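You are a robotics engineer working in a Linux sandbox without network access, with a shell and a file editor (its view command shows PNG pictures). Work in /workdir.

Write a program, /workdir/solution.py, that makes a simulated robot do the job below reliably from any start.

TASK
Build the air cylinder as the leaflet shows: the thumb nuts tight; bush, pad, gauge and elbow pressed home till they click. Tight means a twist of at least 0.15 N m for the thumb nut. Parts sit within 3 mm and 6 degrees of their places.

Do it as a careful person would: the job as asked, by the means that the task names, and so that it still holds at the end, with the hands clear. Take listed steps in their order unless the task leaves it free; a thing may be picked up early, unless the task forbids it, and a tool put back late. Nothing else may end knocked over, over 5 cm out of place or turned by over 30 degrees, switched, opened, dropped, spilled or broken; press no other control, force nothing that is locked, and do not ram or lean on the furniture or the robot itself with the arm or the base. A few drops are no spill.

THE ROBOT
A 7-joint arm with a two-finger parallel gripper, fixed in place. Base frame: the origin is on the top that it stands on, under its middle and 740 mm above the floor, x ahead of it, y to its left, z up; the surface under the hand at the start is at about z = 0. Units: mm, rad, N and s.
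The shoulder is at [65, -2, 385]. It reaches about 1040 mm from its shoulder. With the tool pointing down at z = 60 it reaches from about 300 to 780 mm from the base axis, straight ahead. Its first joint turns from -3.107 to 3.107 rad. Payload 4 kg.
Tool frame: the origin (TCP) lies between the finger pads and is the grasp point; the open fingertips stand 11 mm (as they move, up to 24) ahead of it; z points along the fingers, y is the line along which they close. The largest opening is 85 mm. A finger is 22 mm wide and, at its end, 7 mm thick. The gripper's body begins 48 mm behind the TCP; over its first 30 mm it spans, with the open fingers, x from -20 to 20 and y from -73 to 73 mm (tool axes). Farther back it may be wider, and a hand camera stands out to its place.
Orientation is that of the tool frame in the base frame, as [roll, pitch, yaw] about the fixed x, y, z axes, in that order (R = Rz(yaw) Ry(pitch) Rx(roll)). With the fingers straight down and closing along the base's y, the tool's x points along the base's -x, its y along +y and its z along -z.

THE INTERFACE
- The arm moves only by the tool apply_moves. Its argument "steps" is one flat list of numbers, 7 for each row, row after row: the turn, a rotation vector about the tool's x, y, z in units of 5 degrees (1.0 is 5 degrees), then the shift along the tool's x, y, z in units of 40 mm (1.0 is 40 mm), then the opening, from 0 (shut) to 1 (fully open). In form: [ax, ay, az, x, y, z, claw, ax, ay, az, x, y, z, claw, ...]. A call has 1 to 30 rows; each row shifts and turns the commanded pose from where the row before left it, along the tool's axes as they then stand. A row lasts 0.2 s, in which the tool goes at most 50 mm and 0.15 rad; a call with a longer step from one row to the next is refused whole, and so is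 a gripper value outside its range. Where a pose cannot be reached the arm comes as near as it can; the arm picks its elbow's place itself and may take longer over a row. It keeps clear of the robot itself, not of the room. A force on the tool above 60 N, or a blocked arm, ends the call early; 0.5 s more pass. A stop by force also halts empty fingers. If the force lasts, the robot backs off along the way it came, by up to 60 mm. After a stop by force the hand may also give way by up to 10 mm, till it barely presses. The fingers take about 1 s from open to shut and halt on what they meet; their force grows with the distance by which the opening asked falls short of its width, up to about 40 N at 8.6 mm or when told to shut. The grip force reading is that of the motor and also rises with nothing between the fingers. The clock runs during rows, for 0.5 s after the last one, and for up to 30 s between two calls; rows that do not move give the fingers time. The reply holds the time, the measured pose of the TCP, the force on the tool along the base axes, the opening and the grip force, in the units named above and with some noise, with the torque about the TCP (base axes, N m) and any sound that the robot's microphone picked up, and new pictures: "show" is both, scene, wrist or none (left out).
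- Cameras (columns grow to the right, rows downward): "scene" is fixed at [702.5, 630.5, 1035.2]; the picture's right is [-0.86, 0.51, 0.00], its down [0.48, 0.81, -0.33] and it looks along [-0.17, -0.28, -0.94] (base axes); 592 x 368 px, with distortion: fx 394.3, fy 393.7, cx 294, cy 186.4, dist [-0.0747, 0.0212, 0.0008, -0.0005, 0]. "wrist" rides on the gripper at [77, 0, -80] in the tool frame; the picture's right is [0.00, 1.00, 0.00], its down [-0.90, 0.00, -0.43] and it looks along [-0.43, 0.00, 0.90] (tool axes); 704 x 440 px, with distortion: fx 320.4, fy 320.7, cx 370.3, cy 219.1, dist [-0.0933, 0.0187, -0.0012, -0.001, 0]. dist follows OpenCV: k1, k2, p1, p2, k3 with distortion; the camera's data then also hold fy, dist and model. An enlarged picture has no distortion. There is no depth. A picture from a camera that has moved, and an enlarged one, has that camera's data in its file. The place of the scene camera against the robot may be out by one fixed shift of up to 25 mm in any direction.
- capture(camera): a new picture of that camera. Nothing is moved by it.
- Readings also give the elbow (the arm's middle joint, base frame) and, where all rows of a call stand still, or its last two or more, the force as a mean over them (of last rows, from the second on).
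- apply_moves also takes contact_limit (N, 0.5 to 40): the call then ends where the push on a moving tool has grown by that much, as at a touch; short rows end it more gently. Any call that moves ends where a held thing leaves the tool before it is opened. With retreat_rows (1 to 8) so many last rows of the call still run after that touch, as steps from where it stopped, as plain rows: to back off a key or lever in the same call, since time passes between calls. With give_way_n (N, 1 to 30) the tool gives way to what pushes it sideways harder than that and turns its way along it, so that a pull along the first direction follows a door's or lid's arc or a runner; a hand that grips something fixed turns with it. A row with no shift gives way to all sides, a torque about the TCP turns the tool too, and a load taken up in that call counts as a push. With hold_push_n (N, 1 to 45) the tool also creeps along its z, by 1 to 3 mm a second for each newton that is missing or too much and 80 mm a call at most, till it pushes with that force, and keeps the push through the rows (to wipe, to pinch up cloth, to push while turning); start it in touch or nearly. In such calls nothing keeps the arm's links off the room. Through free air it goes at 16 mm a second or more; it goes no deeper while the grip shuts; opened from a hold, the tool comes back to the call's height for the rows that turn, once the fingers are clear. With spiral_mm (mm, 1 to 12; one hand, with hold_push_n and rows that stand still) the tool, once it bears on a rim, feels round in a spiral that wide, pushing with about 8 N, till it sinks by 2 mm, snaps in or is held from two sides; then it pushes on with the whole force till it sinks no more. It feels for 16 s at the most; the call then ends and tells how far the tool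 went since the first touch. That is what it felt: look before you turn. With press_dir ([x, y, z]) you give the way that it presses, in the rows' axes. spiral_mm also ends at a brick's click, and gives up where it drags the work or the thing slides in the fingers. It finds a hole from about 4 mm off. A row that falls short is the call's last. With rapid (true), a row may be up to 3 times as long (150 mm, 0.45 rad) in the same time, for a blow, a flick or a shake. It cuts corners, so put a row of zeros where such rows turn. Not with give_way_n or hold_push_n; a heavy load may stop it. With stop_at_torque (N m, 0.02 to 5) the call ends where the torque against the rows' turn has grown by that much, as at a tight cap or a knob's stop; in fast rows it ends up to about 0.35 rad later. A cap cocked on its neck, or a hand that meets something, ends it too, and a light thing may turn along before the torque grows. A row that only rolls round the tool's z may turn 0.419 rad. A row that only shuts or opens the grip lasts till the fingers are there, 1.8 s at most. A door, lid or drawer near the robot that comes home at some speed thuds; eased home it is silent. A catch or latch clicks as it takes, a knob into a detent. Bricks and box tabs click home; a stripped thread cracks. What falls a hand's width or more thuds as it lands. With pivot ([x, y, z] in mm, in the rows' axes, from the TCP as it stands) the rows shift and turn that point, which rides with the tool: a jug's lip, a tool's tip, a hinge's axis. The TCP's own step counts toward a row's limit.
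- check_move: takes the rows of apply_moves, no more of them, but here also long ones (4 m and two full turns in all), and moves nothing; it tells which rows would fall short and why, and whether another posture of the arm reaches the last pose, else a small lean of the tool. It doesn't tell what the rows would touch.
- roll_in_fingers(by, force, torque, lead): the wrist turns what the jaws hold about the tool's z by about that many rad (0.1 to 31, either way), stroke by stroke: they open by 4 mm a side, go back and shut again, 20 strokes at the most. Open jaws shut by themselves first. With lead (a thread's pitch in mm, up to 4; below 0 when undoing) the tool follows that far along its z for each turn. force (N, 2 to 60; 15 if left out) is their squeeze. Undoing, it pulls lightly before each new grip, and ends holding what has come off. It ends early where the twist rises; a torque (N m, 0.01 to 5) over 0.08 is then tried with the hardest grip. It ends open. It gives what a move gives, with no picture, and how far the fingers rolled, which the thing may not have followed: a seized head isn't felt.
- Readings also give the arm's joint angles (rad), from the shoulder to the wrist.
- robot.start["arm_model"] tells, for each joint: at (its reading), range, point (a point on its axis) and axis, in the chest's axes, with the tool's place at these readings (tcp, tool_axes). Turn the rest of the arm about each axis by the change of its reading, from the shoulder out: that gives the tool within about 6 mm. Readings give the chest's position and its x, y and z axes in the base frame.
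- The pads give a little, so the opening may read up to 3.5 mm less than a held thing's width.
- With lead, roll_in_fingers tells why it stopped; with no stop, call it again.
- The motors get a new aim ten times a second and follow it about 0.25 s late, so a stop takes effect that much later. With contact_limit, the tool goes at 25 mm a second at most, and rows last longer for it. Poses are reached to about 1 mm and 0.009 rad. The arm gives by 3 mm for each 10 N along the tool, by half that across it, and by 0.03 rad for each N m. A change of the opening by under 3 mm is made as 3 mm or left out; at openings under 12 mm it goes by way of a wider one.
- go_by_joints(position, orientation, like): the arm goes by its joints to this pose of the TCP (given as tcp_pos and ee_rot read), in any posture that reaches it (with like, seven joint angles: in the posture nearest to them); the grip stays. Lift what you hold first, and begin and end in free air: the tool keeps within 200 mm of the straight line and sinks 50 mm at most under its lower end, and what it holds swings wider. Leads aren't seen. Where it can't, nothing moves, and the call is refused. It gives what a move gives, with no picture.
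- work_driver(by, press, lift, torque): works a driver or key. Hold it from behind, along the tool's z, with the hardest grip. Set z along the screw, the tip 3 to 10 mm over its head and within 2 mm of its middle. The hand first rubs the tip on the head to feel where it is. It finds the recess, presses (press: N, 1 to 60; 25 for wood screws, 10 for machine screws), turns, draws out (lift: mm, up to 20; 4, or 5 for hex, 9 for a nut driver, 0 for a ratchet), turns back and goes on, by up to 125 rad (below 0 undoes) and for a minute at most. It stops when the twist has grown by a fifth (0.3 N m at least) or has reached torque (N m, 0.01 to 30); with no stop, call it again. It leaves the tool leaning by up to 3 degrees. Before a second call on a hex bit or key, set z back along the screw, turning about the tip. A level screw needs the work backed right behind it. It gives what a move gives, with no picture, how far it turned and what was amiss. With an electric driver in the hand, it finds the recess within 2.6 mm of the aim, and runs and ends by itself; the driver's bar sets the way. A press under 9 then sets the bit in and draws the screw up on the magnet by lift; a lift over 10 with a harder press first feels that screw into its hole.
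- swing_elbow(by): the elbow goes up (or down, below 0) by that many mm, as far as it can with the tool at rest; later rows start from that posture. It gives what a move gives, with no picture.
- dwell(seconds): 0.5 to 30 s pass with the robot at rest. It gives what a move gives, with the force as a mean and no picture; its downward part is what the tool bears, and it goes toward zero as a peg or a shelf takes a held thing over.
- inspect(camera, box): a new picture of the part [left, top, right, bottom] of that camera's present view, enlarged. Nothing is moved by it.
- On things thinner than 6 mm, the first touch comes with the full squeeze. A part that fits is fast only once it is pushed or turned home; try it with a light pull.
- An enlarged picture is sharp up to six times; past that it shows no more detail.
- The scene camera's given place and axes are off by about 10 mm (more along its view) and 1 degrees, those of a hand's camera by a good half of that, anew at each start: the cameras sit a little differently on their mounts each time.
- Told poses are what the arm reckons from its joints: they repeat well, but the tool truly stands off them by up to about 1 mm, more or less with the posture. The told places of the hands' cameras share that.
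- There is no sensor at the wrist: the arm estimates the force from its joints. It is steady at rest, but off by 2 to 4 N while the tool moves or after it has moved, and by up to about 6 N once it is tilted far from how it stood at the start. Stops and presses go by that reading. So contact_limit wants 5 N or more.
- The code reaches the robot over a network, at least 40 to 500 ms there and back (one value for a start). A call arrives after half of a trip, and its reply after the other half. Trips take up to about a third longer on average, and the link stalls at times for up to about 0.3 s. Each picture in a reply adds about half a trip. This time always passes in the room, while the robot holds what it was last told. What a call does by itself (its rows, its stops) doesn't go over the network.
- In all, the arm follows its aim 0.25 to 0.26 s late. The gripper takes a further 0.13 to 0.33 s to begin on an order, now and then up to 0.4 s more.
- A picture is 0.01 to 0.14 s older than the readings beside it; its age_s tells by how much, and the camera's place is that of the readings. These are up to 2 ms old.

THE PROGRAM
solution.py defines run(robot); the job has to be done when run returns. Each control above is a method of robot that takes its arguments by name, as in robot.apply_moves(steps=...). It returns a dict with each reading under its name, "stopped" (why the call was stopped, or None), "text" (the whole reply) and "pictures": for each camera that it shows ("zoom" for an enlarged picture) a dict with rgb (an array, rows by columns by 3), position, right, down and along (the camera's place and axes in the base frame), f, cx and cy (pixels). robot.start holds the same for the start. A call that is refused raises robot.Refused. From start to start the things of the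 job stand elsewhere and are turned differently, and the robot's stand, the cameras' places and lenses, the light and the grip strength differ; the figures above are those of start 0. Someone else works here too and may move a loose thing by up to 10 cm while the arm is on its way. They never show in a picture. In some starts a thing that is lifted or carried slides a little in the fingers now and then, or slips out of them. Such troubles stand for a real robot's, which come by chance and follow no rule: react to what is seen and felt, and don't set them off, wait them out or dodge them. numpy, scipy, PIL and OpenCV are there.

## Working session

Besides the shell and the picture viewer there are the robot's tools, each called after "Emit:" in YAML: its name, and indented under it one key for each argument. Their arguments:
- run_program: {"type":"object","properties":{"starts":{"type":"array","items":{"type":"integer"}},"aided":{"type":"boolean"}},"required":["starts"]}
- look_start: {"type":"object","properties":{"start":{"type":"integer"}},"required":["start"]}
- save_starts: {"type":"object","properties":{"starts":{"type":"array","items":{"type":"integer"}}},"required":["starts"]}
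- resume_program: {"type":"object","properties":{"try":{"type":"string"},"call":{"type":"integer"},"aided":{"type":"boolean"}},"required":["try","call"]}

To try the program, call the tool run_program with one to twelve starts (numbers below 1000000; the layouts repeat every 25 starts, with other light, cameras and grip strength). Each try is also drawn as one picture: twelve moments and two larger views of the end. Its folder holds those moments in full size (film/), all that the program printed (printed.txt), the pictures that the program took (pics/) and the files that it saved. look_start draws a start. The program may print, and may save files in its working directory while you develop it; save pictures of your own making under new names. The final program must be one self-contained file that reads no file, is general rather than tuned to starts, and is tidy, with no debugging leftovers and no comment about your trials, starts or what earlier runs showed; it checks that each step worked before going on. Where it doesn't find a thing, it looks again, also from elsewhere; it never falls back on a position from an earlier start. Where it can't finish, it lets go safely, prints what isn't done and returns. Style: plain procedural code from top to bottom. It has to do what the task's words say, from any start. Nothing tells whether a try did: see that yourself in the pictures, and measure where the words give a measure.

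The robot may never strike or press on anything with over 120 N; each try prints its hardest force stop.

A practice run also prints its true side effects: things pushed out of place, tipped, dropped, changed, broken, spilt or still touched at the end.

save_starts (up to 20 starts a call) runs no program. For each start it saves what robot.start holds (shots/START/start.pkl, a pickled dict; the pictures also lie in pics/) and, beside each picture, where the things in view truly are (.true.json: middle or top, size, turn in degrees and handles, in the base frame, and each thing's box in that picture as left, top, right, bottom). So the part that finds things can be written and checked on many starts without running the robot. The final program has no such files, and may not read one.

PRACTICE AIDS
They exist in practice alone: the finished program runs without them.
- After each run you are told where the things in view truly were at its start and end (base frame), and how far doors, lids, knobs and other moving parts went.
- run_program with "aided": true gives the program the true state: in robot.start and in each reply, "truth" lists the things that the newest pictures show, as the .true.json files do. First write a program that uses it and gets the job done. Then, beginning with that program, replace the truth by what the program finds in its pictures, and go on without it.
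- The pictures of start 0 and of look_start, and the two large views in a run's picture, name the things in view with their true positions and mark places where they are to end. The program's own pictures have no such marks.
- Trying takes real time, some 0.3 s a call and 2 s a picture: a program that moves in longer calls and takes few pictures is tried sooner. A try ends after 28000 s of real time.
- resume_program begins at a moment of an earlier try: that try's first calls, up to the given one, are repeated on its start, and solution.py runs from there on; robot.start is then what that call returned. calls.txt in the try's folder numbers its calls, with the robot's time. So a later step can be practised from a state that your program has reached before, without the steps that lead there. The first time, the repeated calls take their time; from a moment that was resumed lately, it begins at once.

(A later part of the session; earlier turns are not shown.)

```bash
cd /workdir && cat src/p6_hand.py
```

```text
# ---------------------------------------------------------------- looking closely

def two_views(point, size, skew=0.0):
    """Pictures of a point from two sides."""
    views, outward = [], heading(point - SHOULDER)
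    side = 1 if S['joints'][6] > 0 else -1
    bearing = outward + side * (skew + (0.8 if np.linalg.norm(point[:2]) < 700 else 1.5))
    for slope in (0.8, 0.45):
        if look_from(point, Z + slope * spin(Z, bearing)[:3, 0], 170 + 0.6 * size):
            views.append(picture(point, size))
            bearing = heading(camera(views[-1])[:3, 3] - point)
        bearing -= np.sign(wrap(bearing - outward) + 1e-9) * (1.7 if np.linalg.norm(point[:2]) < 700 else -1.7)
    return views


def settled(kind, T, views):
    """The pose with its better end up, and set exactly on end, on the table or a board, if it nearly is."""
    if kind in EITHER_END_UP and T[2, 2] < 0:
        T = T @ frame(height(kind) * Z, PI * X)
    if abs(T[2, 2]) > np.cos(0.03 + 1.2 / np.ptp(cloud(kind), axis=0).max()):
        centre = apply(T, middle(kind))
        T = frame(centre) @ swing(T[:3, 2], Z * np.sign(T[2, 2])) @ frame(-centre) @ T
        T = fit(views, SHAPES[kind], T, (2, 2, 2, 1e-4, 1e-4, 0.1), middle(kind), (0.8, 0.5))[0]
        foot = T[2, 3] + min(0, T[2, 2]) * height(kind)
        for floor in (0, BOARD):
            if abs(floor - foot) < 3.5:
                T = raised(T, floor - foot)
    return T


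def best_pose(thing, views, point, radius, floors=(0,)):
    """The score and pose that suit a part best within a radius of a point, on any of the floors."""
    kind, others = thing['kind'], [t for t in S['things'] if t is not thing]
    sure = SCORES[kind][1]
    found = [rate(kind, thing['pose'], views)]
    for floor in floors:
        found += search(kind, views, spots(views, point, radius, floor), 3, floor)
    found = [f for f in found if not any(overlap(kind, f[1], t['kind'], t['pose']) for t in others)]
    found.sort(key=lambda f: -f[0])
    keep(f"locate{_D['calls']}", views=views, kind=kind, found=found)
    note('locate', kind, radius, [round(float(f[0]), 2) for f in sorted(found, key=lambda f: -f[0])[:4]])
    for score, T in found[:4]:
        if score > 0.6 and (T is found[0][1] or max(f[0] for f in found) < sure):
            found += other_ways(kind, T, views)
    return max(found, key=lambda f: f[0], default=(0, None))


def locate(thing):
    """Measures a loose part where it was last seen, or finds it near there or on the fixture; else strikes it off."""
    kind, last = thing['kind'], apply(thing['pose'], Z * height(thing['kind']) / 2)
    least, sure = SCORES[kind]
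    looks = [(last, 70 + height(kind), 30 + height(kind) / 2, [0]), (last * (1, 1, 0), 340, 170, [0])]
    if np.linalg.norm((last - S['fixture'][:3, 3])[:2]) < 250:
        looks.append((apply(S['fixture'], 70 * Z), 240, 100, [30, 116]))
    for point, size, radius, floors in looks:
        views = two_views(point, size)
        score, T = best_pose(thing, views, point, radius, floors) if views else (0, None)
        if point is last and 0.8 * least < score < sure:
            views += two_views(point, size, 0.9)
            score, T = best_pose(thing, views, point, radius)
        if score > least:
            thing['pose'] = settled(kind, T, views)
            note('  at', score, thing['pose'][:3, 3], 'tilt', np.degrees(angle_between(T[:3, 2], Z)), 'low', lowest(kind, thing['pose']), 'moved', apply(T, Z * height(kind) / 2) - point)
            return point is last and np.linalg.norm(apply(T, Z * height(kind) / 2) - last) < 25 or locate(thing)
    S['mistaken'].append((kind, thing['pose']))
    S['things'] = [t for t in S['things'] if t is not thing]
    return False


def measure_load():
    """Measures how the held part sits in the fingers; returns the picture."""
    thing = S['held']
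    kind, grip = thing['kind'], thing['grip']
    view = picture(apply(S['tool'] @ grip, Z * height(kind) / 2), 75 + 0.8 * np.ptp(cloud(kind), axis=0).max())
    own = dict(view, tool=np.eye(4))
    slack = (0.1 if kind == 'spring' else 1, 0.2, 2, 0.004, 0.05, 0.1 if kind == 'cap' else 0.004)
    pivot = apply(inv(grip), Z * (fingertip(S['width']) - 6))
    first = fit([own], SHAPES[kind], grip, slack, pivot)
    guess = climb(kind, np.array([grip] * 8), [own], (3, 0.3, 4), (0.01, 0.15, 0.1 if kind == 'cap' else 0.01), 12)[0][0]
    second = fit([own], SHAPES[kind], guess, slack, pivot)
    T, agreement = second if second[1] > first[1] + 0.04 + 0.015 * np.linalg.norm((second[0] - grip)[:3, 3]) else first
    keep(f"load{_D['calls']}", views=[view], kind=kind, grip=grip, found=T)
    note('load', kind, first[1], second[1], 'shift', apply(T, pivot) - apply(grip, pivot), 'turn', np.degrees(turn_of(T @ inv(grip))), 'w', S['width'])
    if agreement > 0.35:
        thing['grip'] = T
    return view


def built():
    """The fixture with the parts that are fitted."""
    return [s for t in S['things'] if t['fitted'] for s in moved(SHAPES[t['kind']], t['pose'])]


def drift(views, screens=()):
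    """The small shift that puts the fixture and what is fitted to it where these pictures show them."""
    slack = (1, 1, 0.3, 1e-4, 1e-4, 1e-4)
    return fit(views, built(), np.eye(4), slack, S['fixture'][:3, 3], (1.5, 0.8, 0.5), screens)[0]


# ---------------------------------------------------------------- taking and leaving

def raised(T, by):
    return frame(by * Z) @ T


def set_opening(opening):
    follow([], opening, rest=1)


def pick(thing, move):
    """Grips the part and lifts it; returns whether it is in the hand."""
    kind, take = thing['kind'], move['take']
    before = min((take['tool'] @ frame(-back * Z) for back in (60, 35)), key=lambda T: np.isinf(postures(T)[0][0]))
    if not reach(before, take['opening'], 2, take['tool']):
        note('no way to', before[:3, 3])
        S['failed'].append(take['tool'])
        return False
    view = picture(apply(take['pose'], Z * height(kind) / 2), 60 + np.ptp(cloud(kind), axis=0).max())
    T, agreement = fit([view], SHAPES[kind], thing['pose'], (2, 2, 0.2, 1e-3, 1e-3, 1e-3), middle(kind))
    shift = (T - thing['pose'])[:3, 3]
    note('pick', kind, 'agree', agreement, 'merit', merit(kind, T[None], [view])[0], 'shift', shift, 'open', take['opening'])
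    if agreement < 0.3 or np.linalg.norm(shift) > 3:
        return False
    goal = frame(shift) @ take['tool']
    follow([goal @ frame(-25 * Z)], rest=1)
    follow([goal], rest=1, contact_limit=8)
    short = (inv(S['tool']) @ goal)[2, 3]
    if short > 2.2:
        tips = [(x, y, fingertip(S['width'])) for x in (-8, 0, 8) for y in (-S['width'] / 2 - 4, S['width'] / 2 + 4)]
        S['clutter'] = np.vstack([S['clutter'], apply(S['tool'], tips)])
        follow([before])
        return False
    grip = inv(take['tool']) @ take['pose']
    grip[[0, 2], 3] = (inv(S['tool']) @ frame(shift) @ take['pose'])[[0, 2], 3]
    set_opening(0)
    note('gripped', S['width'], 'of', move['width'], 'off', (inv(goal) @ S['tool'])[:3, 3], _D['reply']['finger_force'])
    if not -2.9 < S['width'] - move['width'] < 2.5 or (inv(S['tool']) @ goal)[2, 3] > 2.2:
        S['failed'].append(take['tool'])
        set_opening(take['opening'])
        follow([before])
        return False
    S['held'] = thing
    thing.update(grip=grip, width=S['width'], source=take)
    if follow([raised(S['tool'], 12)], stride=5, contact_limit=20):
        let_go(take['opening'], 40)
        return False
    follow([raised(S['tool'], 14), raised(S['tool'], 14) @ frame(-30 * Z)], stride=15)
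    return True


def unload():
    """Notes that the held part stays where it now is."""
    thing, S['held'] = S['held'], None
    if thing:
        thing['pose'] = S['tool'] @ thing['grip']


def let_go(opening, by):
    """Opens the fingers and raises the hand."""
    unload()
    set_opening(opening)
    follow([raised(S['tool'], 12)], stride=6)
    follow([raised(S['tool'], by)])


def steer(goal):
    """Brings the tool to a pose close by as exactly as the arm allows."""
    for _ in range(3):
        follow([goal], stride=15, rest=1)
        if np.linalg.norm((S['tool'] - goal)[:3, 3]) < 0.45:
            break


def put_down(thing, leave):
    """Sets the held part on the table."""
    above = raised(leave['tool'], 25)
    if not reach(above, None, 2, leave['tool']):
        S['failed'].append(leave['tool'])
        raise RuntimeError('there is no way to put the part down')
    measure_load()
    goal = leave['pose'] @ inv(thing['grip'])
    steer(raised(goal, 10))
    follow([raised(goal, -0.5)], rest=1, contact_limit=6)
    let_go(leave['opening'], 50)


def downward():
    """Straight down, in the tool's axes."""
    return (-S['tool'][2, :3]).tolist()


def drag(thing, tool, shift):
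    """Draws a part over the table under the shut fingertips."""
    S['failed'].append(tool)
    thing.setdefault('drawn', []).append(shift)
    if reach(raised(tool, 25), 0, 1, tool):
        steer(raised(tool, 8))
        follow([raised(tool, -5)], stride=3, rest=1, contact_limit=6)
        follow([], rest=4, hold_push_n=7, press_dir=downward())
        note('drag from', (S['tool'] - tool)[:3, 3], S['force'], shift)
        follow([frame(shift) @ S['tool']], stride=3, contact_limit=18)
        note('dragged', (S['tool'] - tool)[:3, 3], S['force'])
        thing['pose'] = frame((S['tool'] - tool)[:3, 3] * (0.8, 0.8, 0)) @ thing['pose']
        follow([raised(S['tool'], 30)], stride=8)


# ---------------------------------------------------------------- fitting and fastening

def insert(thing, leave, push):
    """Lines the held part up over its seat and lowers it till it meets something; returns the seat as it then sees it."""
    kind = thing['kind']
    arrives, enters, planned, ends = HEIGHTS[kind]
    pose, hand = raised(leave['pose'], -planned), hand_boxes(S['width'])
    if reach(raised(pose, arrives) @ inv(thing['grip']), None, 1, leave['tool']):
        if arrives > enters + 20:
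            measure_load()
        for attempt in range(5):
            steer(raised(pose, enters + 7) @ inv(thing['grip']))
            view = measure_load()
            here = drift([view], moved(SHAPES[kind], S['tool'] @ thing['grip'])) @ pose
            here = frame(0.4 * attempt * spin(Z, 2.4 * attempt)[:3, 0]) @ here
            lower = underside(leave['tool'], hand) - underside(leave['pose'] @ inv(thing['grip']), hand)
            stops = planned + (max(0, lower) if planned > ends else 0)
            engaged = ENGAGED.get(kind, stops + 1.7)
            steer(raised(here, enters + 4) @ inv(thing['grip']))
            note('lined', (S['tool'] @ thing['grip'] - raised(here, enters + 4))[:3, 3], 'F', S['force'])
            follow([raised(here, stops - 1) @ inv(thing['grip'])], stride=4, rest=1, contact_limit=8)
            note('lowered to', level(here), 'of', stops, 'off', (S['tool'] @ thing['grip'] - here)[:2, 3], 'F', S['force'])
            if level(here) > engaged and kind in ENGAGED and (attempt or kind in ('nut', 'gauge', 'elbow')):
                follow([], rest=3, hold_push_n=push, spiral_mm=2.5 if kind == 'nut' else 4, press_dir=downward())
                note('spiral to', level(here), 'off', (S['tool'] @ thing['grip'] - here)[:2, 3], _brief(_D['reply']))
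            if level(here) < engaged:
                return here
            follow([raised(S['tool'], max(0, enters + 3 - level(here)))], stride=8)
    S['failed'].append(leave['tool'])
    raise RuntimeError(f'the {kind} was not brought into its seat')


def level(base):
    """How high the held part's foot is over a pose."""
    return (inv(base) @ S['tool'] @ S['held']['grip'])[2, 3]


def roll_rows(by, pace, opening):
    count = int(abs(by) / pace) + 1
    return [0, 0, float(np.degrees(by / count)) / 5, 0, 0, 0, opening / WIDEST] * count


def free_roll(most):
    """How far, up to a limit, the arm can roll the tool from where it stands."""
    for by in np.linspace(most, 0, 7):
        if arm_follows([S['tool'] @ spin(Z, a) for a in np.linspace(0, by, 12)]):
            return by
    return 0.0


def on_nut(place, yaw):
    """The tool's pose for holding a nut whose foot is at that place, with the knuckles over the piston rod."""
    tips = max(place[2] + 10.5, S['fixture'][2, 3] + 127.5)
    return frame((*place[:2], tips + fingertip(22)), Z * yaw) @ DOWN


def take_hold(nut):
    """Sets the open fingers round a nut on its rod and rolls them back; returns how far they can roll from there."""
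    place, points = nut['pose'][:3, 3], obstacles(nut['pose'][:3, 3], nut)
    tools = [on_nut(place, yaw) for yaw in np.arange(12) * PI / 6]
    strains, rolls = postures(tools)
    for k in np.argsort(strains + abs(rolls))[:5]:
        if gap(tools[k], hand_boxes(31), points) > 1 and reach(raised(tools[k], 45), 31, 1, tools[k]):
            steer(raised(tools[k], 16))
            if follow([tools[k]], stride=5, contact_limit=10):
                continue
            ahead = free_roll(1.8)
            back = free_roll(ahead - 3.6)
            call('apply_moves', steps=roll_rows(back, 0.4, 31))
            if ahead - back > 1.2:
                return ahead - back
    raise RuntimeError('a nut cannot be reached')


def run_down(nut):
    """Spins a nut down its rod by the turns that it has left to go, stroke by stroke, in a light grip."""
    count = int(2 * PI * nut['turns'] / take_hold(nut)) + 1
    by = 2 * PI * nut['turns'] / count
    for stroke in range(count):
        lead = PITCH * by / (2 * PI)
        sink = S['tool'][2, 3] - on_nut(nut['pose'][:3, 3] - lead * Z, 0)[2, 3]
        rows = roll_rows(0, 1, 31) + roll_rows(-by * (stroke > 0), 0.4, 31) + [0, 0, 0, 0, 0, float(sink) / 80, 31 / WIDEST]
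        stopped = call('apply_moves', steps=rows + roll_rows(0, 1, 19) + roll_rows(by, 0.4, 19))['stopped']
        note('stroke', by, S['tool'][:3, 3], S['width'], S['force'], S['joints'])
        if stopped or S['width'] < 20.3:
            break
        nut.update(pose=raised(nut['pose'], -lead), turns=nut['turns'] - by / (2 * PI))
    let_go(31, 35)
    if nut['turns'] > 0.01:
        raise RuntimeError('the nut did not run down')


def tighten(nut):
    """Turns a nut in the hardest grip till it resists time after time with the twist wanted; returns the strokes taken."""
    stroke = min(take_hold(nut), 2.8)
    start = on_nut(nut['pose'][:3, 3], heading(S['tool'][:3, 0]))
    for strokes in range(1, 8):
        steer(start)
        set_opening(0)
        follow([S['tool'] @ spin(Z, stroke - 1)], stop_at_torque=2.5 * TIGHT)
        note('  turned', stroke, bool(_D['reply']['stopped']), _D['reply']['torque'][2], S['width'], _D['reply']['finger_force'])
        resisted = 0
        for _ in range(4):
            call('dwell', seconds=1.5)
            resisted += bool(call('apply_moves', steps=roll_rows(0.25, 0.06, 0), stop_at_torque=TIGHT)['stopped'])
        note('  resisted', resisted)
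        set_opening(31)
        if resisted >= 3:
            break
    let_go(31, 35)
    return strokes


def swivel(elbow, way, side):
    """Pushes the outlet of the elbow, which stands loose in its port, round with the shut fingertips."""
    if not reach(raised(way[0], 40), 0, 1, way[0]):
        S['failed'].append(way[0])
        return
    steer(raised(way[0], 16))
    if follow(way[:1], stride=4, rest=1, contact_limit=8):
        S['failed'].append(way[0])
    else:
        follow(way[1:], stride=3, rest=2, contact_limit=12)
        note('swivelled', len(way), (S['tool'] - way[-1])[:3, 3], S['force'])
        nearest = np.argmin([np.linalg.norm(T - S['tool']) for T in way])
        follow([way[max(0, nearest - 1)]], stride=3)
        elbow['pose'] = elbow['pose'] @ spin(Z, -side * max(0, nearest - 1) * PI / 12)
    follow([raised(S['tool'], 40)], stride=10)


def snapped():
    return 'snap' in S['heard'] or 'click' in S['heard']


def press_home(thing):
    """Presses a part that sits in its seat straight down with the fingertips, till it snaps in."""
    opening = 15 if thing['kind'] == 'bush' else 0
    top = apply(thing['pose'], Z * height(thing['kind']))
    points, boxes = obstacles(top, thing), hand_boxes(opening)
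    yaws, slants = np.array(list(itertools.product(np.arange(24) * PI / 12, (0, -0.15, 0.15, -0.35, 0.35)))).T
    tools = [frame(top, Z * yaw) @ DOWN @ spin(Y, slant) @ frame((9 * np.sign(slant), 0, -fingertip(opening)))
             for yaw, slant in zip(yaws, slants)]
    room = np.array([min(gap(raised(T, rise), boxes[2:], points) for rise in (-5, 10, 30)) for T in tools])
    strains, rolls = postures(tools)
    for k in np.argsort(strains + roll_cost(rolls) + 4 / room.clip(0.1, 12) + 8 * abs(slants))[:4]:
        if room[k] > 1.5 and reach(raised(tools[k], 45), opening, 1, tools[k]):
            steer(raised(tools[k], 6))
            follow([raised(tools[k], -9)], stride=3, contact_limit=8)
            note('touch', (S['tool'] - tools[k])[:3, 3], S['force'], 'room', room[k], 'slant', slants[k])
            follow([], rest=15, hold_push_n=42, press_dir=downward())
            note('pressed', (S['tool'] - tools[k])[:3, 3], _brief(_D['reply']))
            follow([raised(S['tool'], 8)], stride=4)
            follow([raised(tools[k], 45)], stride=15)
            if snapped():
                return True
    return False


def seen_off(kind, seat):
    """The part's pose against its seat, as pictures show it; None if they do not show it there."""
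    for size in (110 + height(kind) / 2, 190):
        views = two_views(apply(seat, Z * height(kind) / 2), size)
        T, agreement = fit(views, SHAPES[kind], seat, (1, 1, 2, 0.02, 0.02, 0.08), middle(kind), screens=built())
        score = agreement + merit(kind, T[None], views)[0]
        keep(f"check_{kind}{_D['calls']}", views=views, kind=kind, seat=seat)
        note('check', kind, len(views), score, (inv(seat) @ T)[:3, 3], np.degrees(turn_of(inv(seat) @ T)))
        if score > 0.6:
            return inv(seat) @ T
    return None
```

```bash
cd /workdir && cat src/p9_run.py
```

```text
# ---------------------------------------------------------------- the job

def prepare(robot):
    """Finds the fixture and measures the camera's place on the hand."""
    S.clear()
    lens = robot.start['pictures']['wrist']
    take_readings(robot.start)
    mount = inv(S['tool']) @ camera_pose(lens)
    S.update({'told mount': mount}, robot=robot, arm=robot.start['arm_model'], lens=lens, mount=mount, opening=WIDEST,
             held=None, swung=False, things=[], mistaken=[], failed=[], heard='', room=skin(STAND, 12)[0],
             clutter=np.zeros((0, 3)), table=280, dice=np.random.default_rng(0))
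    unfold_arm()
    scene = robot.start['pictures']['scene']
    furnish(facing_leaflet(upright(find_fixture(scene)), scene))
    straighten_arm()
    S['table'] = 150
    furnish(facing_ports(*calibrate(S['fixture'])))
    S['things'] = [dict(kind='fixture', pose=S['fixture'], fitted=True)]


def seat_of(kind, number=0):
    x, y = RODS[number] if kind == 'nut' else dict(gauge=(-76, 0), elbow=(76, 0)).get(kind, (0, 0))
    return S['fixture'] @ frame((x, y, HEIGHTS[kind][3]))


def loose(kinds):
    """The loose parts of these kinds, the nearest to the fixture first."""
    return sorted((t for t in S['things'] if t['kind'] in kinds and not t['fitted']),
                  key=lambda t: np.linalg.norm((t['pose'] - S['fixture'])[:2, 3]))


def apart(a, b):
    return cKDTree(apply(a['pose'], cloud(a['kind']))).query(apply(b['pose'], cloud(b['kind'])))[0].min()


def free_hand():
    """Puts down a part that is still held: where it was taken, or else on a bare place."""
    thing = S['held']
    if thing is None:
        return
    leave = thing['source']
    if any(T is leave['tool'] for T in S['failed']):
        spot, R = bench(thing)[0], placed(leave['pose'], (0, 0, 0))
        pose = placed(spin(Z, heading(spot - SHOULDER) - heading(leave['pose'][:3, 3] - SHOULDER)) @ R,
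                      spot - lowest(thing['kind'], R) * Z)
        leave = dict(leave, pose=pose, tool=pose @ inv(thing['grip']))
    put_down(thing, leave)


def move_aside(thing):
    """Puts a loose part on a bare place."""
    for _ in range(7):
        try:
            free_hand()
            move = locate(thing) and (plan_move(thing, None) or plan_drag(thing))
            if not move:
                return
            if move['to'] == 'open':
                drag(thing, move['tool'], move['shift'])
            elif pick(thing, move):
                return put_down(thing, move['leave'])
        except RuntimeError as trouble:
            print(f'Trying again: {trouble}.')
            note('TROUBLE', trouble)


def make_room():
    """Moves parts that lean on an earlier one, or that the growing cylinder would put out of reach."""
    for thing in loose(ORDER[1:]):
        kind, known = thing['kind'], S['things']
        earlier = ORDER[:ORDER.index(kind) + 4 * (kind == 'nut')]
        in_the_way = any(apart(thing, t) < 4 and abs(thing['pose'][2, 2]) < 0.99 and kind == 'piston' for t in loose(earlier))
        if not in_the_way and np.linalg.norm((thing['pose'] - S['fixture'])[:2, 3]) < 140:
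            S['things'] = [t for t in known if t is thing or t['kind'] not in earlier]
            S['things'] += [dict(kind=k, pose=seat_of(k, earlier[:i].count(k)), fitted=True) for i, k in enumerate(earlier)]
            move = plan_move(thing, None)
            S['things'], in_the_way = known, not move or move['cost'] > 5
        note('room', kind, in_the_way)
        if in_the_way:
            move_aside(thing)


def next_move(kind, seat):
    """Finds a loose part of this kind, if need be by looking round afresh, and plans its next move (None if in its seat)."""
    for skew in (None, 0.9, -0.9):
        if skew is not None:
            take_stock(survey(skew), 640)
            S['mistaken'] = []
        for thing in loose([kind]):
            if not locate(thing):
                continue
            if stands_in(thing, seat) and (kind != 'elbow' or snapped() or abs(askew(thing['pose'], seat)) < 0.8 * ASKEW):
                return thing, None
            move = plan_move(thing, seat)
            for other in [t for t in loose(ORDER) if not move and t is not thing and apart(thing, t) < 45]:
                move_aside(other)
                move = plan_move(thing, seat)
                if move:
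                    break
            move = move or plan_drag(thing)
            if move:
                note('plan', move['to'], move.get('cost'), move.get('width'), [round(np.degrees(angle_between(move[k]['tool'][:3, 2], -Z))) for k in ('take', 'leave') if k in move], np.degrees(askew(thing['pose'], seat)))
                return thing, move
    raise LookupError(f'no {kind} was found within reach')


def fasten(thing, seat):
    """Spins or presses a part that stands in its seat; returns whether it is then seen to sit right."""
    kind = thing['kind']
    if kind == 'nut':
        thing['pose'] = placed(seat, [*thing['pose'][:2, 3], seat[2, 3] + 0.1 + PITCH * thing.setdefault('turns', 0)])
        if thing['turns'] > 0.1:
            run_down(thing)
    if kind == 'elbow' and not snapped():
        off = seen_off(kind, raised(seat, 3))
        if off is None or abs(turn_of(off)[2]) > ASKEW:
            return False
    if kind in PRESSED and not press_home(thing):
        return False
    off = seen_off(kind, seat)
    if kind == 'nut' and off is not None and off[2, 3] > 1.5:
        thing['turns'] = (off[2, 3] - 0.7) / PITCH
        return False
    return off is not None and (abs(off[2, 3]) < 3 or kind in PRESSED)


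def fit_part(kind, seat):
    """Brings one part into its seat, by way of the table if it has to be turned over or taken anew."""
    S['heard'], S['failed'] = '', []
    for _ in range(25):
        try:
            free_hand()
            thing, move = next_move(kind, seat)
            if move and move['to'] == 'front':
                swivel(thing, move['way'], move['side'])
            elif move and move['to'] == 'open':
                drag(thing, move['tool'], move['shift'])
            elif move:
                if not pick(thing, move):
                    continue
                if move['to'] == 'bench':
                    put_down(thing, move['leave'])
                    continue
                S['heard'], thing['turns'] = '', FREE_TURNS
                base = insert(thing, move['leave'], 12 if move['to'] == 'seat' and kind != 'nut' else 5)
                let_go(move['leave']['opening'], HEIGHTS[kind][0] - level(base) + 20)
                keep(f"in_{kind}{_D['calls']}", move=move)
            if (move is None or move['to'] == 'seat') and fasten(thing, seat):
                thing.update(pose=placed(seat, [*thing['pose'][:2, 3], seat[2, 3]]) if kind == 'nut' else seat, fitted=True)
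                return
        except RuntimeError as trouble:
            print(f'Trying again: {trouble}.')
            note('TROUBLE', trouble)
    raise LookupError(f'the {kind} would not go into its place')


def tighten_nuts():
    """Tightens the nuts crosswise, round after round, till none of them takes more than one stroke."""
    nuts = [t for t in S['things'] if t['kind'] == 'nut' and t['fitted']]
    for rounds in range(1, 7):
        if max([tighten(nut) for nut in nuts]) == 1 and rounds >= 3:
            return True
    return False


def give_up():
    """Sets down whatever is held and draws the hand clear."""
    for _ in range(2):
        try:
            free_hand()
        except RuntimeError as trouble:
            print(f'Trying again: {trouble}.')
    if S['held']:
        follow([raised(S['tool'], -S['tool'][2, 3])], stride=5, contact_limit=6)
        let_go(S['width'] + 12, 40)


def run(robot):
    left, tight = list(ORDER), False
    try:
        prepare(robot)
        views = survey()
        learn_colours(views)
        take_stock(views)
        S['table'] = 0
        keep('survey', views=views)
        make_room()
        while left:
            kind = left[0]
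            fit_part(kind, seat_of(kind, ORDER.count(kind) - left.count(kind)))
            keep(f"done_{kind}{_D['calls']}")
            left.pop(0)
            if kind == 'nut' and 'nut' not in left:
                tight = tighten_nuts()
    except (LookupError, RuntimeError, robot.Refused) as trouble:
        note(_tb.format_exc())
        print(f'Stopped: {trouble}.')
        give_up()
    left += [] if tight else ['tightening the thumb nuts']
    print(f"Not done: {', '.join(left)}." if left else 'The air cylinder is built.')
```

```bash
cd /workdir && cat src/p1_things.py && cat src/p2_arm.py
```

```text
# ---------------------------------------------------------------- the things of the job

SEE_THROUGH = ('glass', 'wire')
RODS = [(-31, -31), (31, 31), (31, -31), (-31, 31)]
HEXAGON = circle(6)[:, [1, 0]][::-1]
FORWARD = dict(at=(0, 0, 28), turn=(PI / 2, 0, 0))

# Each shape stands as in the finished cylinder, with its foot at z = 0. The fixture's y points to the leaflet.
SHAPES = dict(
    fixture=[block('board', (-97, -52, 0), (97, 52, 8)), block('steel', (-39, -39, 8), (39, 39, 30)),
             block('steel', (-92, -14.8, 8), (-39, 14.8, 30)), block('steel', (39, -14.8, 8), (92, 14.8, 30)),
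             solid('steel', [(31.5, 22.6), (34, 22.6), (36, 20.4)]),
             solid('black', [(30, 4.5)], at=(-76, 0, 0)), solid('black', [(30, 5.5)], at=(76, 0, 0)),
             *[solid('steel', [(30, 2.8), (124.8, 2.8), (126.3, 2)], at=(x, y, 0)) for x, y in RODS],
             *[solid('steel', [(8.8, 5.5)], at=(x, y, 0)) for x in (-84, 84) for y in (-38, 38)]],
    barrel=[solid('glass', [(0, 27), (70, 27)], [(0, 24), (70, 24)])],
    piston=[solid('steel', [(0, 21), (1, 21.8), (4, 21.8)]), solid('black', [(4, 22.5), (9.5, 22.5)]),
            solid('steel', [(9.5, 21.8), (14, 21.8)]), solid('steel', [(14, 6), (121, 6), (122, 5)]),
            solid('steel', [(122, 4), (129.7, 4), (131, 2.7)])],
    tube=[solid('blue', [(0, 11), (1.3, 12.4), (18.7, 12.4), (20, 11)], [(0, 7.7), (1.2, 6.5), (18.8, 6.5), (20, 7.7)])],
    ring=[solid('orange', [(0, 10.5), (1, 11.5), (9, 11.5), (10, 10.5)], [(0, 7.7), (1.2, 6.5), (8.8, 6.5), (10, 7.7)])],
    spring=[solid('wire', [(1.2, 15.9), (41.6, 15.9)], [(1.2, 13.9), (41.6, 13.9)])],
    cap=[solid('red', [(0, 20.4), (2, 22.6), (6, 22.6)], [(0, 9.2), (6, 9.2)]),
         block('red', (-40, -40, 6), (40, 40, 22), [(6, 9.2), (22, 9.2)]),
         solid('red', [(22, 15), (34, 15)], [(22, 9.2), (33, 9.2), (34, 10.3)]),
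         *[solid('black', [(22, 3.8)], at=(x, y, 0)) for x, y in RODS]],
    nut=[solid('brass', [(0, 7), (9.5, 7)], [(0, 4.5), (1.2, 3.3), (9.5, 3.3)]),
         solid('brass', [(9.5, 11.1), (20, 11), (21, 10.1)], [(9.5, 3.4), (21, 3.4)])],
    bush=[solid('brass', [(0, 8), (1, 9), (16.3, 9)], [(0, 7.5), (1, 6.5), (16.3, 6.5)]),
          solid('brass', [(16.3, 14), (24, 14), (25, 13)], [(16.3, 6.5), (25, 6.7)])],
    pad=[solid('black', [(0, 9), (10.5, 9)], [(0, 4.2), (10.5, 4.2)]),
         solid('black', [(10.5, 15.8), (17.6, 16), (20, 13.5)])],
    gauge=[solid('brass', [(0, 2.8), (1.2, 4), (10.2, 4)]), solid('brass', [(10.2, 1), (17.5, 1)], corners=8.6 * HEXAGON),
           solid('black', [(17.5, 16.2), (19.4, 18), (33, 18)]), solid('white', [(33, 16.5), (34.2, 16.5)])],
    elbow=[solid('brass', [(0, 3.75), (1.25, 5), (10, 5)]), solid('brass', [(10, 1), (16, 1)], corners=9.3 * HEXAGON),
           solid('black', [(16, 8), (35, 8), (37, 6)]), solid('black', [(0, 6.5), (19.2, 6.5)], **FORWARD),
           solid('red', [(19.2, 5.9), (22, 5.9)], [(19.2, 2.75), (22, 2.75)], **FORWARD)])

ORDER = ['barrel', 'piston', 'tube', 'ring', 'spring', 'cap', 'nut', 'nut', 'nut', 'nut', 'bush', 'pad', 'gauge', 'elbow']

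# The tilts, in degrees, at which each part comes to rest on a flat top, the usual ones more than once.
RESTS = dict(barrel=[0, 0, 0, 12, 90], piston=[0, 0, 98], tube=[0, 0, 0, 90], ring=[0, 0, 35, 90], spring=[0, 0, 90],
             cap=[0, 0, 0, 0, 0, 180], nut=[0, 0, 68, 90, 180], bush=[0, 0, 73, 90, 180], pad=[0, 0, 90, 180],
             gauge=[0, 0, 90, 180], elbow=[90, 94, 159, 180])

# The scores from which a part counts as seen, and as seen beyond doubt.
SCORES = dict(dict.fromkeys(ORDER, (1.0, 1.4)), barrel=(0.8, 0.85), piston=(1.0, 1.15), spring=(1.0, 1.05), elbow=(1.0, 1.25))

# Where the pads may press on a part: width, stretch of its axis, and the frame along whose y they close.
PLAIN = np.eye(4)
GRIPS = dict(barrel=[(54, 0, 70, PLAIN)], piston=[(12, 14, 121, PLAIN)], tube=[(24.6, 1, 19, PLAIN)],
             ring=[(23, 0.5, 9.5, PLAIN)], spring=[(32.6, 1, 42, PLAIN)],
             cap=[(30, 22, 34, spin(Z, a)) for a in (0, PI / 6, PI / 3)],
             nut=[(22.2, 10, 20.5, PLAIN)], bush=[(28, 16, 25, PLAIN), (18, 1, 16, PLAIN)], pad=[(32, 10, 18, PLAIN)],
             gauge=[(36, 18, 34, PLAIN)],
             elbow=[(27.2, 25.5, 30.5, frame((0, -5.6, 0))), (18.6, 10, 16, PLAIN),
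                    *[(16, 17, 35, spin(Z, PI / 2 + a)) for a in (0, -0.5, 0.5)],
                    *[(13, 9, 19, frame(**FORWARD) @ spin(Z, a)) for a in (0, -0.4, 0.4)],
                    *[(10, 1, 9.5, spin(Z, a)) for a in (0, -0.4, 0.4)],
                    *[(37, -4, 4, frame((0, 0, 18.5), Z * a) @ spin(X, PI / 2)) for a in (0, PI / 2)]])

# Heights of a part's foot over the table: where it arrives, where it enters, where it is let go and where it ends.
HEIGHTS = dict(barrel=(140, 36, 30, 30), piston=(140, 100, 36, 36), tube=(178, 167, 96, 50), ring=(178, 167, 100, 70),
               spring=(178, 167, 69, 50), cap=(180, 121, 94, 94), nut=(138, 126.3, 116, 116), bush=(178, 167, 112, 112),
               pad=(178, 167, 158, 158), gauge=(44, 30, 20, 20), elbow=(44, 30, 20, 20))
ENGAGED = dict(nut=123.6, bush=122, pad=165.3, gauge=28, elbow=28)
BOARD = 9
EITHER_END_UP = ('barrel', 'tube', 'ring', 'spring')
PRESSED = ('bush', 'pad', 'gauge', 'elbow')

# The nuts' thread: its pitch, the turns that bring a nut almost onto the cap, and the twist (N m) taken for tight.
PITCH, FREE_TURNS, TIGHT = 1.0, 5.9, 0.18

# How far (rad) the elbow's outlet may point off the front when it is pressed home.
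ASKEW = 0.05

# The table's front edge, the wall and the leaflet in the fixture's frame; the robot's stand and mast in the base frame.
FRONT_EDGE, WALL = -380, 400
LEAFLET = [solid('white', [(-170, 1), (170, 1)], corners=[(0, 232), (0, 400), (-275, 400), (-275, 335)],
                 turn=(0, PI / 2, 0))]
STAND = [block('black', (-90, -145, 96), (135, 212, 145)), solid('black', [(0, 125), (20, 125)]),
         solid('black', [(20, 60), (96, 60)], at=(0, 0, 0)), solid('white', [(145, 60), (440, 60)], at=(60, 0, 0)),
         solid('black', [(145, 28), (1000, 28)], at=(-38, 163, 0))]


# ---------------------------------------------------------------- the arm

SHOULDER = np.array([60.0, 0, 385])
UPPER_ARM, FOREARM, WRIST_TO_TCP = 420.8, 314.3, 309.5
WIDEST = 85.0
DOWN = spin(X, PI)


def call(control, **arguments):
    """Uses one of the robot's controls and keeps the readings."""
    reply = getattr(S['robot'], control)(**arguments)
    if 'tcp_pos' in reply:
        take_readings(reply)
    S['heard'] += reply['text'].partition('heard:')[2]
    return reply


def take_readings(reply):
    roll, pitch, yaw = reply['ee_rot']
    S['tool'] = frame(reply['tcp_pos'], Z * yaw) @ spin(Y, pitch) @ spin(X, roll)
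    S['width'], S['force'] = reply['grip_width'], np.array(reply['wrist_force'], float)
    S['joints'] = np.array(reply['joint angles'], float)


def postures(poses):
    """For each tool pose, with the elbow upright: how awkward it is (infinite if out of reach), and the wrist's roll."""
    poses = np.asarray(poses).reshape(-1, 4, 4)
    w = (poses[:, :3, 3] - WRIST_TO_TCP * poses[:, :3, 2] - SHOULDER).T
    span, out = np.linalg.norm(w, axis=0), np.hypot(w[0], w[1])
    bend = np.arccos(((span ** 2 - UPPER_ARM ** 2 - FOREARM ** 2) / (2 * UPPER_ARM * FOREARM)).clip(-1, 1))
    lean = np.arctan2(out, w[2]) - np.arctan2(FOREARM * np.sin(bend), UPPER_ARM + FOREARM * np.cos(bend))
    M = turns(np.outer(-lean - bend, Y)) @ turns(np.outer(-heading(w), Z)) @ poses[:, :3, :3]
    swivel, pitch, roll = abs(heading(M[:, :2, 2].T)), np.arccos(M[:, 2, 2].clip(-1, 1)), np.arctan2(M[:, 2, 1], M[:, 2, 0])
    fine = ((262 < span) & (span < 722) & (out > 170) & (abs(heading(w)) < 2.9) & (lean > 0.1)
            & (0.25 < pitch) & (pitch < 1.95) & (swivel < 2.7) & (abs(roll) < 2.9))
    return np.where(fine, 1.5 * (swivel - 1.6).clip(0), np.inf), roll


def links(joints):
    """The tool's pose, and a point on and the direction of each joint's axis."""
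    model, T, points, axes = S['arm'], frame(SHOULDER * Z), [], []
    for point, axis, change in zip(np.array(model['point']), unit(np.array(model['axis'])), joints - model['at']):
        points.append(apply(T, point))
        axes.append(T[:3, :3] @ axis)
        R = spin(axis, change)
        T = T @ placed(R, point - R[:3, :3] @ point)
    tool = frame(model['tcp'])
    tool[:3, :3] = np.transpose(model['tool_axes'])
    return T @ tool, np.array(points), np.array(axes)


def arm_follows(way):
    """Whether the arm, going the way with the least joint motion, keeps within its joints' ranges and its elbow clear."""
    joints, now, (low, high) = S['joints'], S['joints'], np.transpose(S['arm']['range'])
    for goal in way:
        for _ in range(2):
            T, points, axes = links(joints)
            J = np.c_[np.cross(axes, T[:3, 3] - points), axes].T
            step = J.T @ np.linalg.solve(J @ J.T + 1e-6 * np.eye(6), np.r_[(goal - T)[:3, 3], turn_of(goal @ inv(T))])
            joints = joints + step
        if (joints < low + 0.05).any() or (joints > high - 0.05).any() or abs(step).max() > 0.05:
            return False
        if abs(joints[2]) > max(1.3, abs(now[2]) + 0.1) or joints[5] * np.sign(now[5]) < min(0.08, abs(now[5]) - 0.03):
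            return False
        if min(((S['room'] - p) ** 2).sum(1).min() for p in (points[3], (points[3] + points[5]) / 2)) < 85 ** 2:
            return False
    return True


def fingertip(width):
    """How far the fingertips stand ahead of the TCP at this opening."""
    return np.sqrt(57.5 ** 2 - (width / 2 - 5.7) ** 2) - 33.1


def hand_boxes(width):
    """The hand as (low, high) corners in the tool frame; the first two boxes are the pads."""
    tip, h = fingertip(width), width / 2
    fingers = [(11, h, h + 6.8, tip - 37.5, tip), (8, h + 6, h + 13, tip - 42, tip - 6),
               (13.5, h, h + 22, tip - 50, tip - 40), (13.5, np.clip(7, h - 9, h), h + 32, tip - 64, tip - 44),
               (20, 7, h + 32 + 0.22 * (WIDEST - width), -64, tip - 58)]
    boxes = [box for x, y0, y1, z0, z1 in fingers
             for box in ([(-x, y0, z0), (x, y1, z1)], [(-x, -y1, z0), (x, -y0, z1)])]
    body = 62 + 0.14 * width
    return np.array(boxes + [[(-20, -body, -103), (20, body, -48)], [(-38, -38, -145), (38, 38, -90)],
                             [(-56, -14, -126), (-30, 14, -86)], [(35, -15, -125), (96, 15, -78)],
                             [(25, -50, -172), (77, 50, -140)], [(-46, -46, -360), (46, 46, -140)]], float)


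def gap(T, boxes, points):
    """The least distance, up to 40, from boxes that ride on the pose T to the points."""
    P = apply(inv(T), points)
    P = P[((P > boxes[:, 0].min(0) - 40) & (P < boxes[:, 1].max(0) + 40)).all(1)].astype(np.float32)
    least = 40.0
    for low, high in boxes.astype(np.float32) if len(P) else ():
        d = np.maximum(low - P, P - high)
        least = min(least, (np.linalg.norm(d.clip(0), axis=1) + d.max(1).clip(None, 0)).min())
    return least


def underside(T, boxes):
    """The height of the lowest corner of boxes that ride on the pose T."""
    return T[2, 3] + (boxes * T[2, :3]).min(1).sum(1).min()


def clearance(T, boxes, points):
    """The least distance, up to 40, from such boxes to the points and the table."""
    return min(underside(T, boxes) - S['table'], gap(T, boxes, points))


def between(A, B, count):
    """Poses along the straight way from A (left out) to B."""
    turn = turn_of(inv(A) @ B)
    return [placed(A @ frame(turn=turn * t), A[:3, 3] + t * (B[:3, 3] - A[:3, 3]))
            for t in np.arange(1, count + 1) / count]


def follow(poses, opening=None, stride=40, rest=0, **options):
    """Takes the tool through the poses; returns why it stopped early, or None."""
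    S['opening'] = S['opening'] if opening is None else float(np.clip(opening, 0, WIDEST))
    way = [S['tool']]
    for goal in poses:
        step = inv(way[-1]) @ goal
        way += between(way[-1], goal, int(max(np.linalg.norm(step[:3, 3]) / stride, np.linalg.norm(turn_of(step)) / 0.13)) + 1)
    way += way[-1:] * rest
    rows = [[*np.degrees(turn_of(step)) / 5, *step[:3, 3] / 40, S['opening'] / WIDEST]
            for step in (inv(A) @ B for A, B in zip(way, way[1:]))]
    for i in range(0, len(rows), 30):
        stopped = call('apply_moves', steps=[float(x) for row in rows[i:i + 30] for x in row], **options)['stopped']
        emptied = 'left the tool' in (stopped or '')
        if S['held'] and (S['width'] < S['held']['width'] - 4 or emptied):
            lose_load()
        if emptied:
            done = i + np.argmin([np.linalg.norm((T - S['tool']) * (200, 200, 200, 1)) for T in way[i:i + 31]])
            return follow(way[done + 1:], None, stride + 0.1, **options)
        if stopped:
            return stopped
    return None


def lose_load():
    """Notes that the held part has fallen, and opens the fingers."""
    thing, S['held'] = S['held'], None
    T = S['tool'] @ thing['grip']
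    thing['pose'] = placed(T, T[:3, 3] * (1, 1, 0))
    call('dwell', seconds=3)
    raise RuntimeError(f"the {thing['kind']} slipped out of the fingers")


def polar(T, roll):
    """A pose as bearing, radius and height about the first joint, lean (two numbers) and twist."""
    at = T[:3, 3] - SHOULDER * X
    R = spin(Z, -heading(at)) @ T
    lean = swing(-Z, R[:3, 2])
    twist = heading((inv(lean) @ R)[:3, 0])
    return np.array([heading(at), np.hypot(at[0], at[1]), at[2], *turn_of(lean)[:2], roll + wrap(twist - roll)])


def from_polar(c):
    return frame(SHOULDER * X, Z * c[0]) @ frame((c[1], 0, c[2]), (c[3], c[4], 0)) @ spin(Z, c[5]) @ DOWN


def stretch(T):
    """How far the wrist is from the shoulder at a pose of the tool."""
    return np.linalg.norm(apply(T, -WRIST_TO_TCP * Z) - SHOULDER)


def lifted(c, top):
    """A polar pose raised to a height, and leant outward as far as the arm's reach then needs."""
    over = np.r_[c[:2], max(c[2], top), c[3:]]
    while top > c[2] and over[4] > -1.2 and stretch(from_polar(over)) > 712:
        over[4] -= 0.05
    return over


def way_out(T, length, boxes, points):
    """The roomiest straight way of a length from a cramped pose, that pose included."""
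    directions = [Z, -T[:3, 2], *[unit(Z + slope * out) for slope in (0.4, 1.2) for out in circle(8)]]
    ends = [frame(length * d) @ T for d in directions]
    ways = [between(T, end, length // 10) for end in ends if length and stretch(end) < max(722, stretch(T))] or [[]]
    rooms = [np.array([clearance(U, boxes, points) for U in way]) for way in ways]
    least = min(2, clearance(T, boxes, points) - 0.5)
    merits = [room.clip(None, 20).sum() if (room > least).all() else -np.inf for room in rooms]
    return [T] + (ways[np.argmax(merits)] if max(merits) > -np.inf else [])


def skimming(a, b, top, free):
    """Corners of a way between two polar poses that rises toward a top only when the things on the way call for it."""
    corners, level = [a], a[2]
    steps = np.linspace(a, b, 3 + int(np.linalg.norm((from_polar(a) - from_polar(b))[:2, 3]) / 25))
    steps[:, 2] = a[2]
    for c, after in zip(steps, steps[1:]):
        while level < top and not all(free(from_polar(lifted(d, level))) for d in (c, after)):
            level = min(top, level + 20)
        corners += [lifted(c, level), lifted(after, level)]
    return corners + [b]


def route(first, last, boxes, points, onward):
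    """The lowest free way (up, across and down) that joins two ways, such that the arm can go on through further poses."""
    start, goal = first[-1], last[0]
    a, b = polar(start, S['joints'][6]), polar(goal, S['joints'][6])
    twists = [b[5] + k * 2 * PI for k in (0, -1, 1) if abs(b[5] + k * 2 * PI) < 5.8]
    ends = [(T, min(0.6 * room, room - 0.5)) for T in (start, goal) for room in [clearance(T, boxes, points)]]

    def free(T):
        away = [room + 0.25 * np.linalg.norm((T - end)[:2, 3]) + 30 * np.linalg.norm((T - end)[:3, :3]) for end, room in ends]
        return clearance(T, boxes, points) > min(18, *away)

    def through(corners):
        way = []
        for c, d in zip(corners, corners[1:]):
            length = np.abs(d - c) * [max(c[1], d[1]), 1, 1, 300, 300, 200]
            count = int(np.linalg.norm(length) / 22) + (length.max() > 1e-6)
            way += [from_polar(c + (d - c) * (i + 1) / count) for i in range(count)]
        whole, half = first[1:] + way + last[1:], len(way) // 2
        return whole if all(map(free, way[half:] + way[:half])) and arm_follows(whole + onward) else None

    low, high = sorted((a[2], b[2]))
    tops = [low, *[top for top in (low + 60, low + 120, low + 180) if top < high - 20]]
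    for twist, top in itertools.product(twists, tops + [high + rise for rise in (0, 30, 60, 100, 150, 220, 300)]):
        b[5] = twist
        way = through([a, lifted(a, top), lifted(b, top), b])
        if way is not None:
            return S['held'] and top > a[2] + 25 and through(skimming(a, b, top, free)) or way
    return None


def thin_out(way, stride):
    """Drops poses that lie so close to their neighbours that one row can cover them."""
    kept = [S['tool']]
    for T, after in zip(way, way[1:]):
        step, on = inv(kept[-1]) @ after, after[:3, 3] - T[:3, 3]
        if (np.linalg.norm(step[:3, 3]) > stride or np.linalg.norm(turn_of(step)) > 0.129
                or angle_between(T[:3, 3] - kept[-1][:3, 3], on) > 0.5):
            kept.append(T)
    return kept[1:] + way[-1:]


def load_boxes():
    """The hand as it is now, with what it holds."""
    boxes = hand_boxes(S['width'])
    if S['held']:
        P = apply(S['held']['grip'], cloud(S['held']['kind']))
        boxes = np.vstack([boxes, [[P.min(0), P.max(0)]]])
    return boxes


def travel(goal, opening=None, rest=1, then=None):
    """Takes the tool to the goal clear of everything known; returns whether it got there."""
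    if S['swung']:
        S['swung'] = False
        call('swing_elbow', by=200)
    boxes = load_boxes() if opening is None else np.vstack([load_boxes(), hand_boxes(opening)[:10]])
    points = obstacles(goal[:3, 3])
    onward = [] if then is None else between(goal, then, 1 + int(np.linalg.norm((then - goal)[:3, 3]) / 20))
    for lead in (0, 60, 140) if clearance(S['tool'], boxes, points) < 25 or then is not None else (0,):
        way = route(way_out(S['tool'], lead, boxes, points), way_out(goal, lead, boxes, points)[::-1], boxes, points, onward)
        if way is not None:
            break
    else:
        note('    no route')
        return False
    stride = 30 if S['held'] else 46
    if follow(thin_out(way, stride), opening, stride + 1, rest):
        raise RuntimeError('the arm met something on its way')
    S['swung'] = abs(np.sin(S['joints'][2])) > 0.6
    return np.linalg.norm((S['tool'] - goal)[:3, 3]) < 8


def reach(goal, opening=None, rest=1, then=None):
    """Travels to the goal, if need be by way of an upright posture."""
    if travel(goal, opening, rest, then):
        return True
    straighten_arm()
    return travel(goal, opening, rest, then)


def elbow_is_up():
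    return S['joints'][1] > 0 and abs(S['joints'][2]) < 1.3


def set_upright(T):
    """Goes by the joints to a pose with the fingers straight down and the elbow upright; returns whether it could."""
    bearing, twist = polar(T, 0)[[0, 5]]
    try:
        reply = call('go_by_joints', position=T[:3, 3].tolist(), orientation=[PI, 0, float(heading(T[:3, 0]))],
                     like=[float(bearing), 0.45, 0, 1.35, 0, 1.33, float(twist)])
    except S['robot'].Refused:
        return False
    if reply['stopped']:
        raise LookupError('the arm is blocked')
    return elbow_is_up()


def unfold_arm():
    """Raises the hand from where it starts. An arm that is wound up is unwound while its upper arm stands erect."""
    follow([placed(S['tool'], [*S['tool'][:2, 3], max(370, S['tool'][2, 3])])])
    if elbow_is_up():
        return
    bearing, *_, twist = polar(S['tool'], 0)
    for radius in (380, 320):
        call('swing_elbow', by=300)
        follow([from_polar([bearing, radius, 400, 0, 0, twist])], rest=1)
    for radius, twist in itertools.product((340, 380), (0, twist / 2, twist)):
        if elbow_is_up() or set_upright(from_polar([bearing, radius, 400, 0, 0, twist])):
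            return


def straighten_arm():
    """Goes to a high, open place in front of the fixture and sets the elbow upright there."""
    bearing = heading(apply(S['fixture'], (0, -100, 0)) - SHOULDER)
    for twist in (0, np.sign(S['joints'][6]), S['joints'][6]):
        T = from_polar([bearing, 470, 380, 0, 0, twist])
        if travel(T) or twist == S['joints'][6] and clearance(S['tool'], load_boxes(), obstacles(T[:3, 3])) > 39:
            if not set_upright(T):
                call('swing_elbow', by=200)
            return


def cloud(kind):
    """Points on the surface of a thing, in its own frame."""
    if ('cloud', kind) not in S:
        S['cloud', kind] = skin(SHAPES[kind], 5 if kind == 'fixture' else 3.5)[0]
    return S['cloud', kind]


def obstacles(near, leave_out=None):
    """Points on everything that the hand has to keep clear of, set closest round one place."""
    P = np.vstack([S['room'], S['clutter'], *[apply(t['pose'], cloud(t['kind'])) for t in S['things']
                                              if t is not leave_out and t is not S['held']]])
    size = np.where(np.linalg.norm(P[:, :2] - near[:2], axis=1) < 75, 2, 11)
    return P[np.unique(P // size[:, None] @ [1e8, 1e4, 1] + size / 20, return_index=True)[1]]
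```

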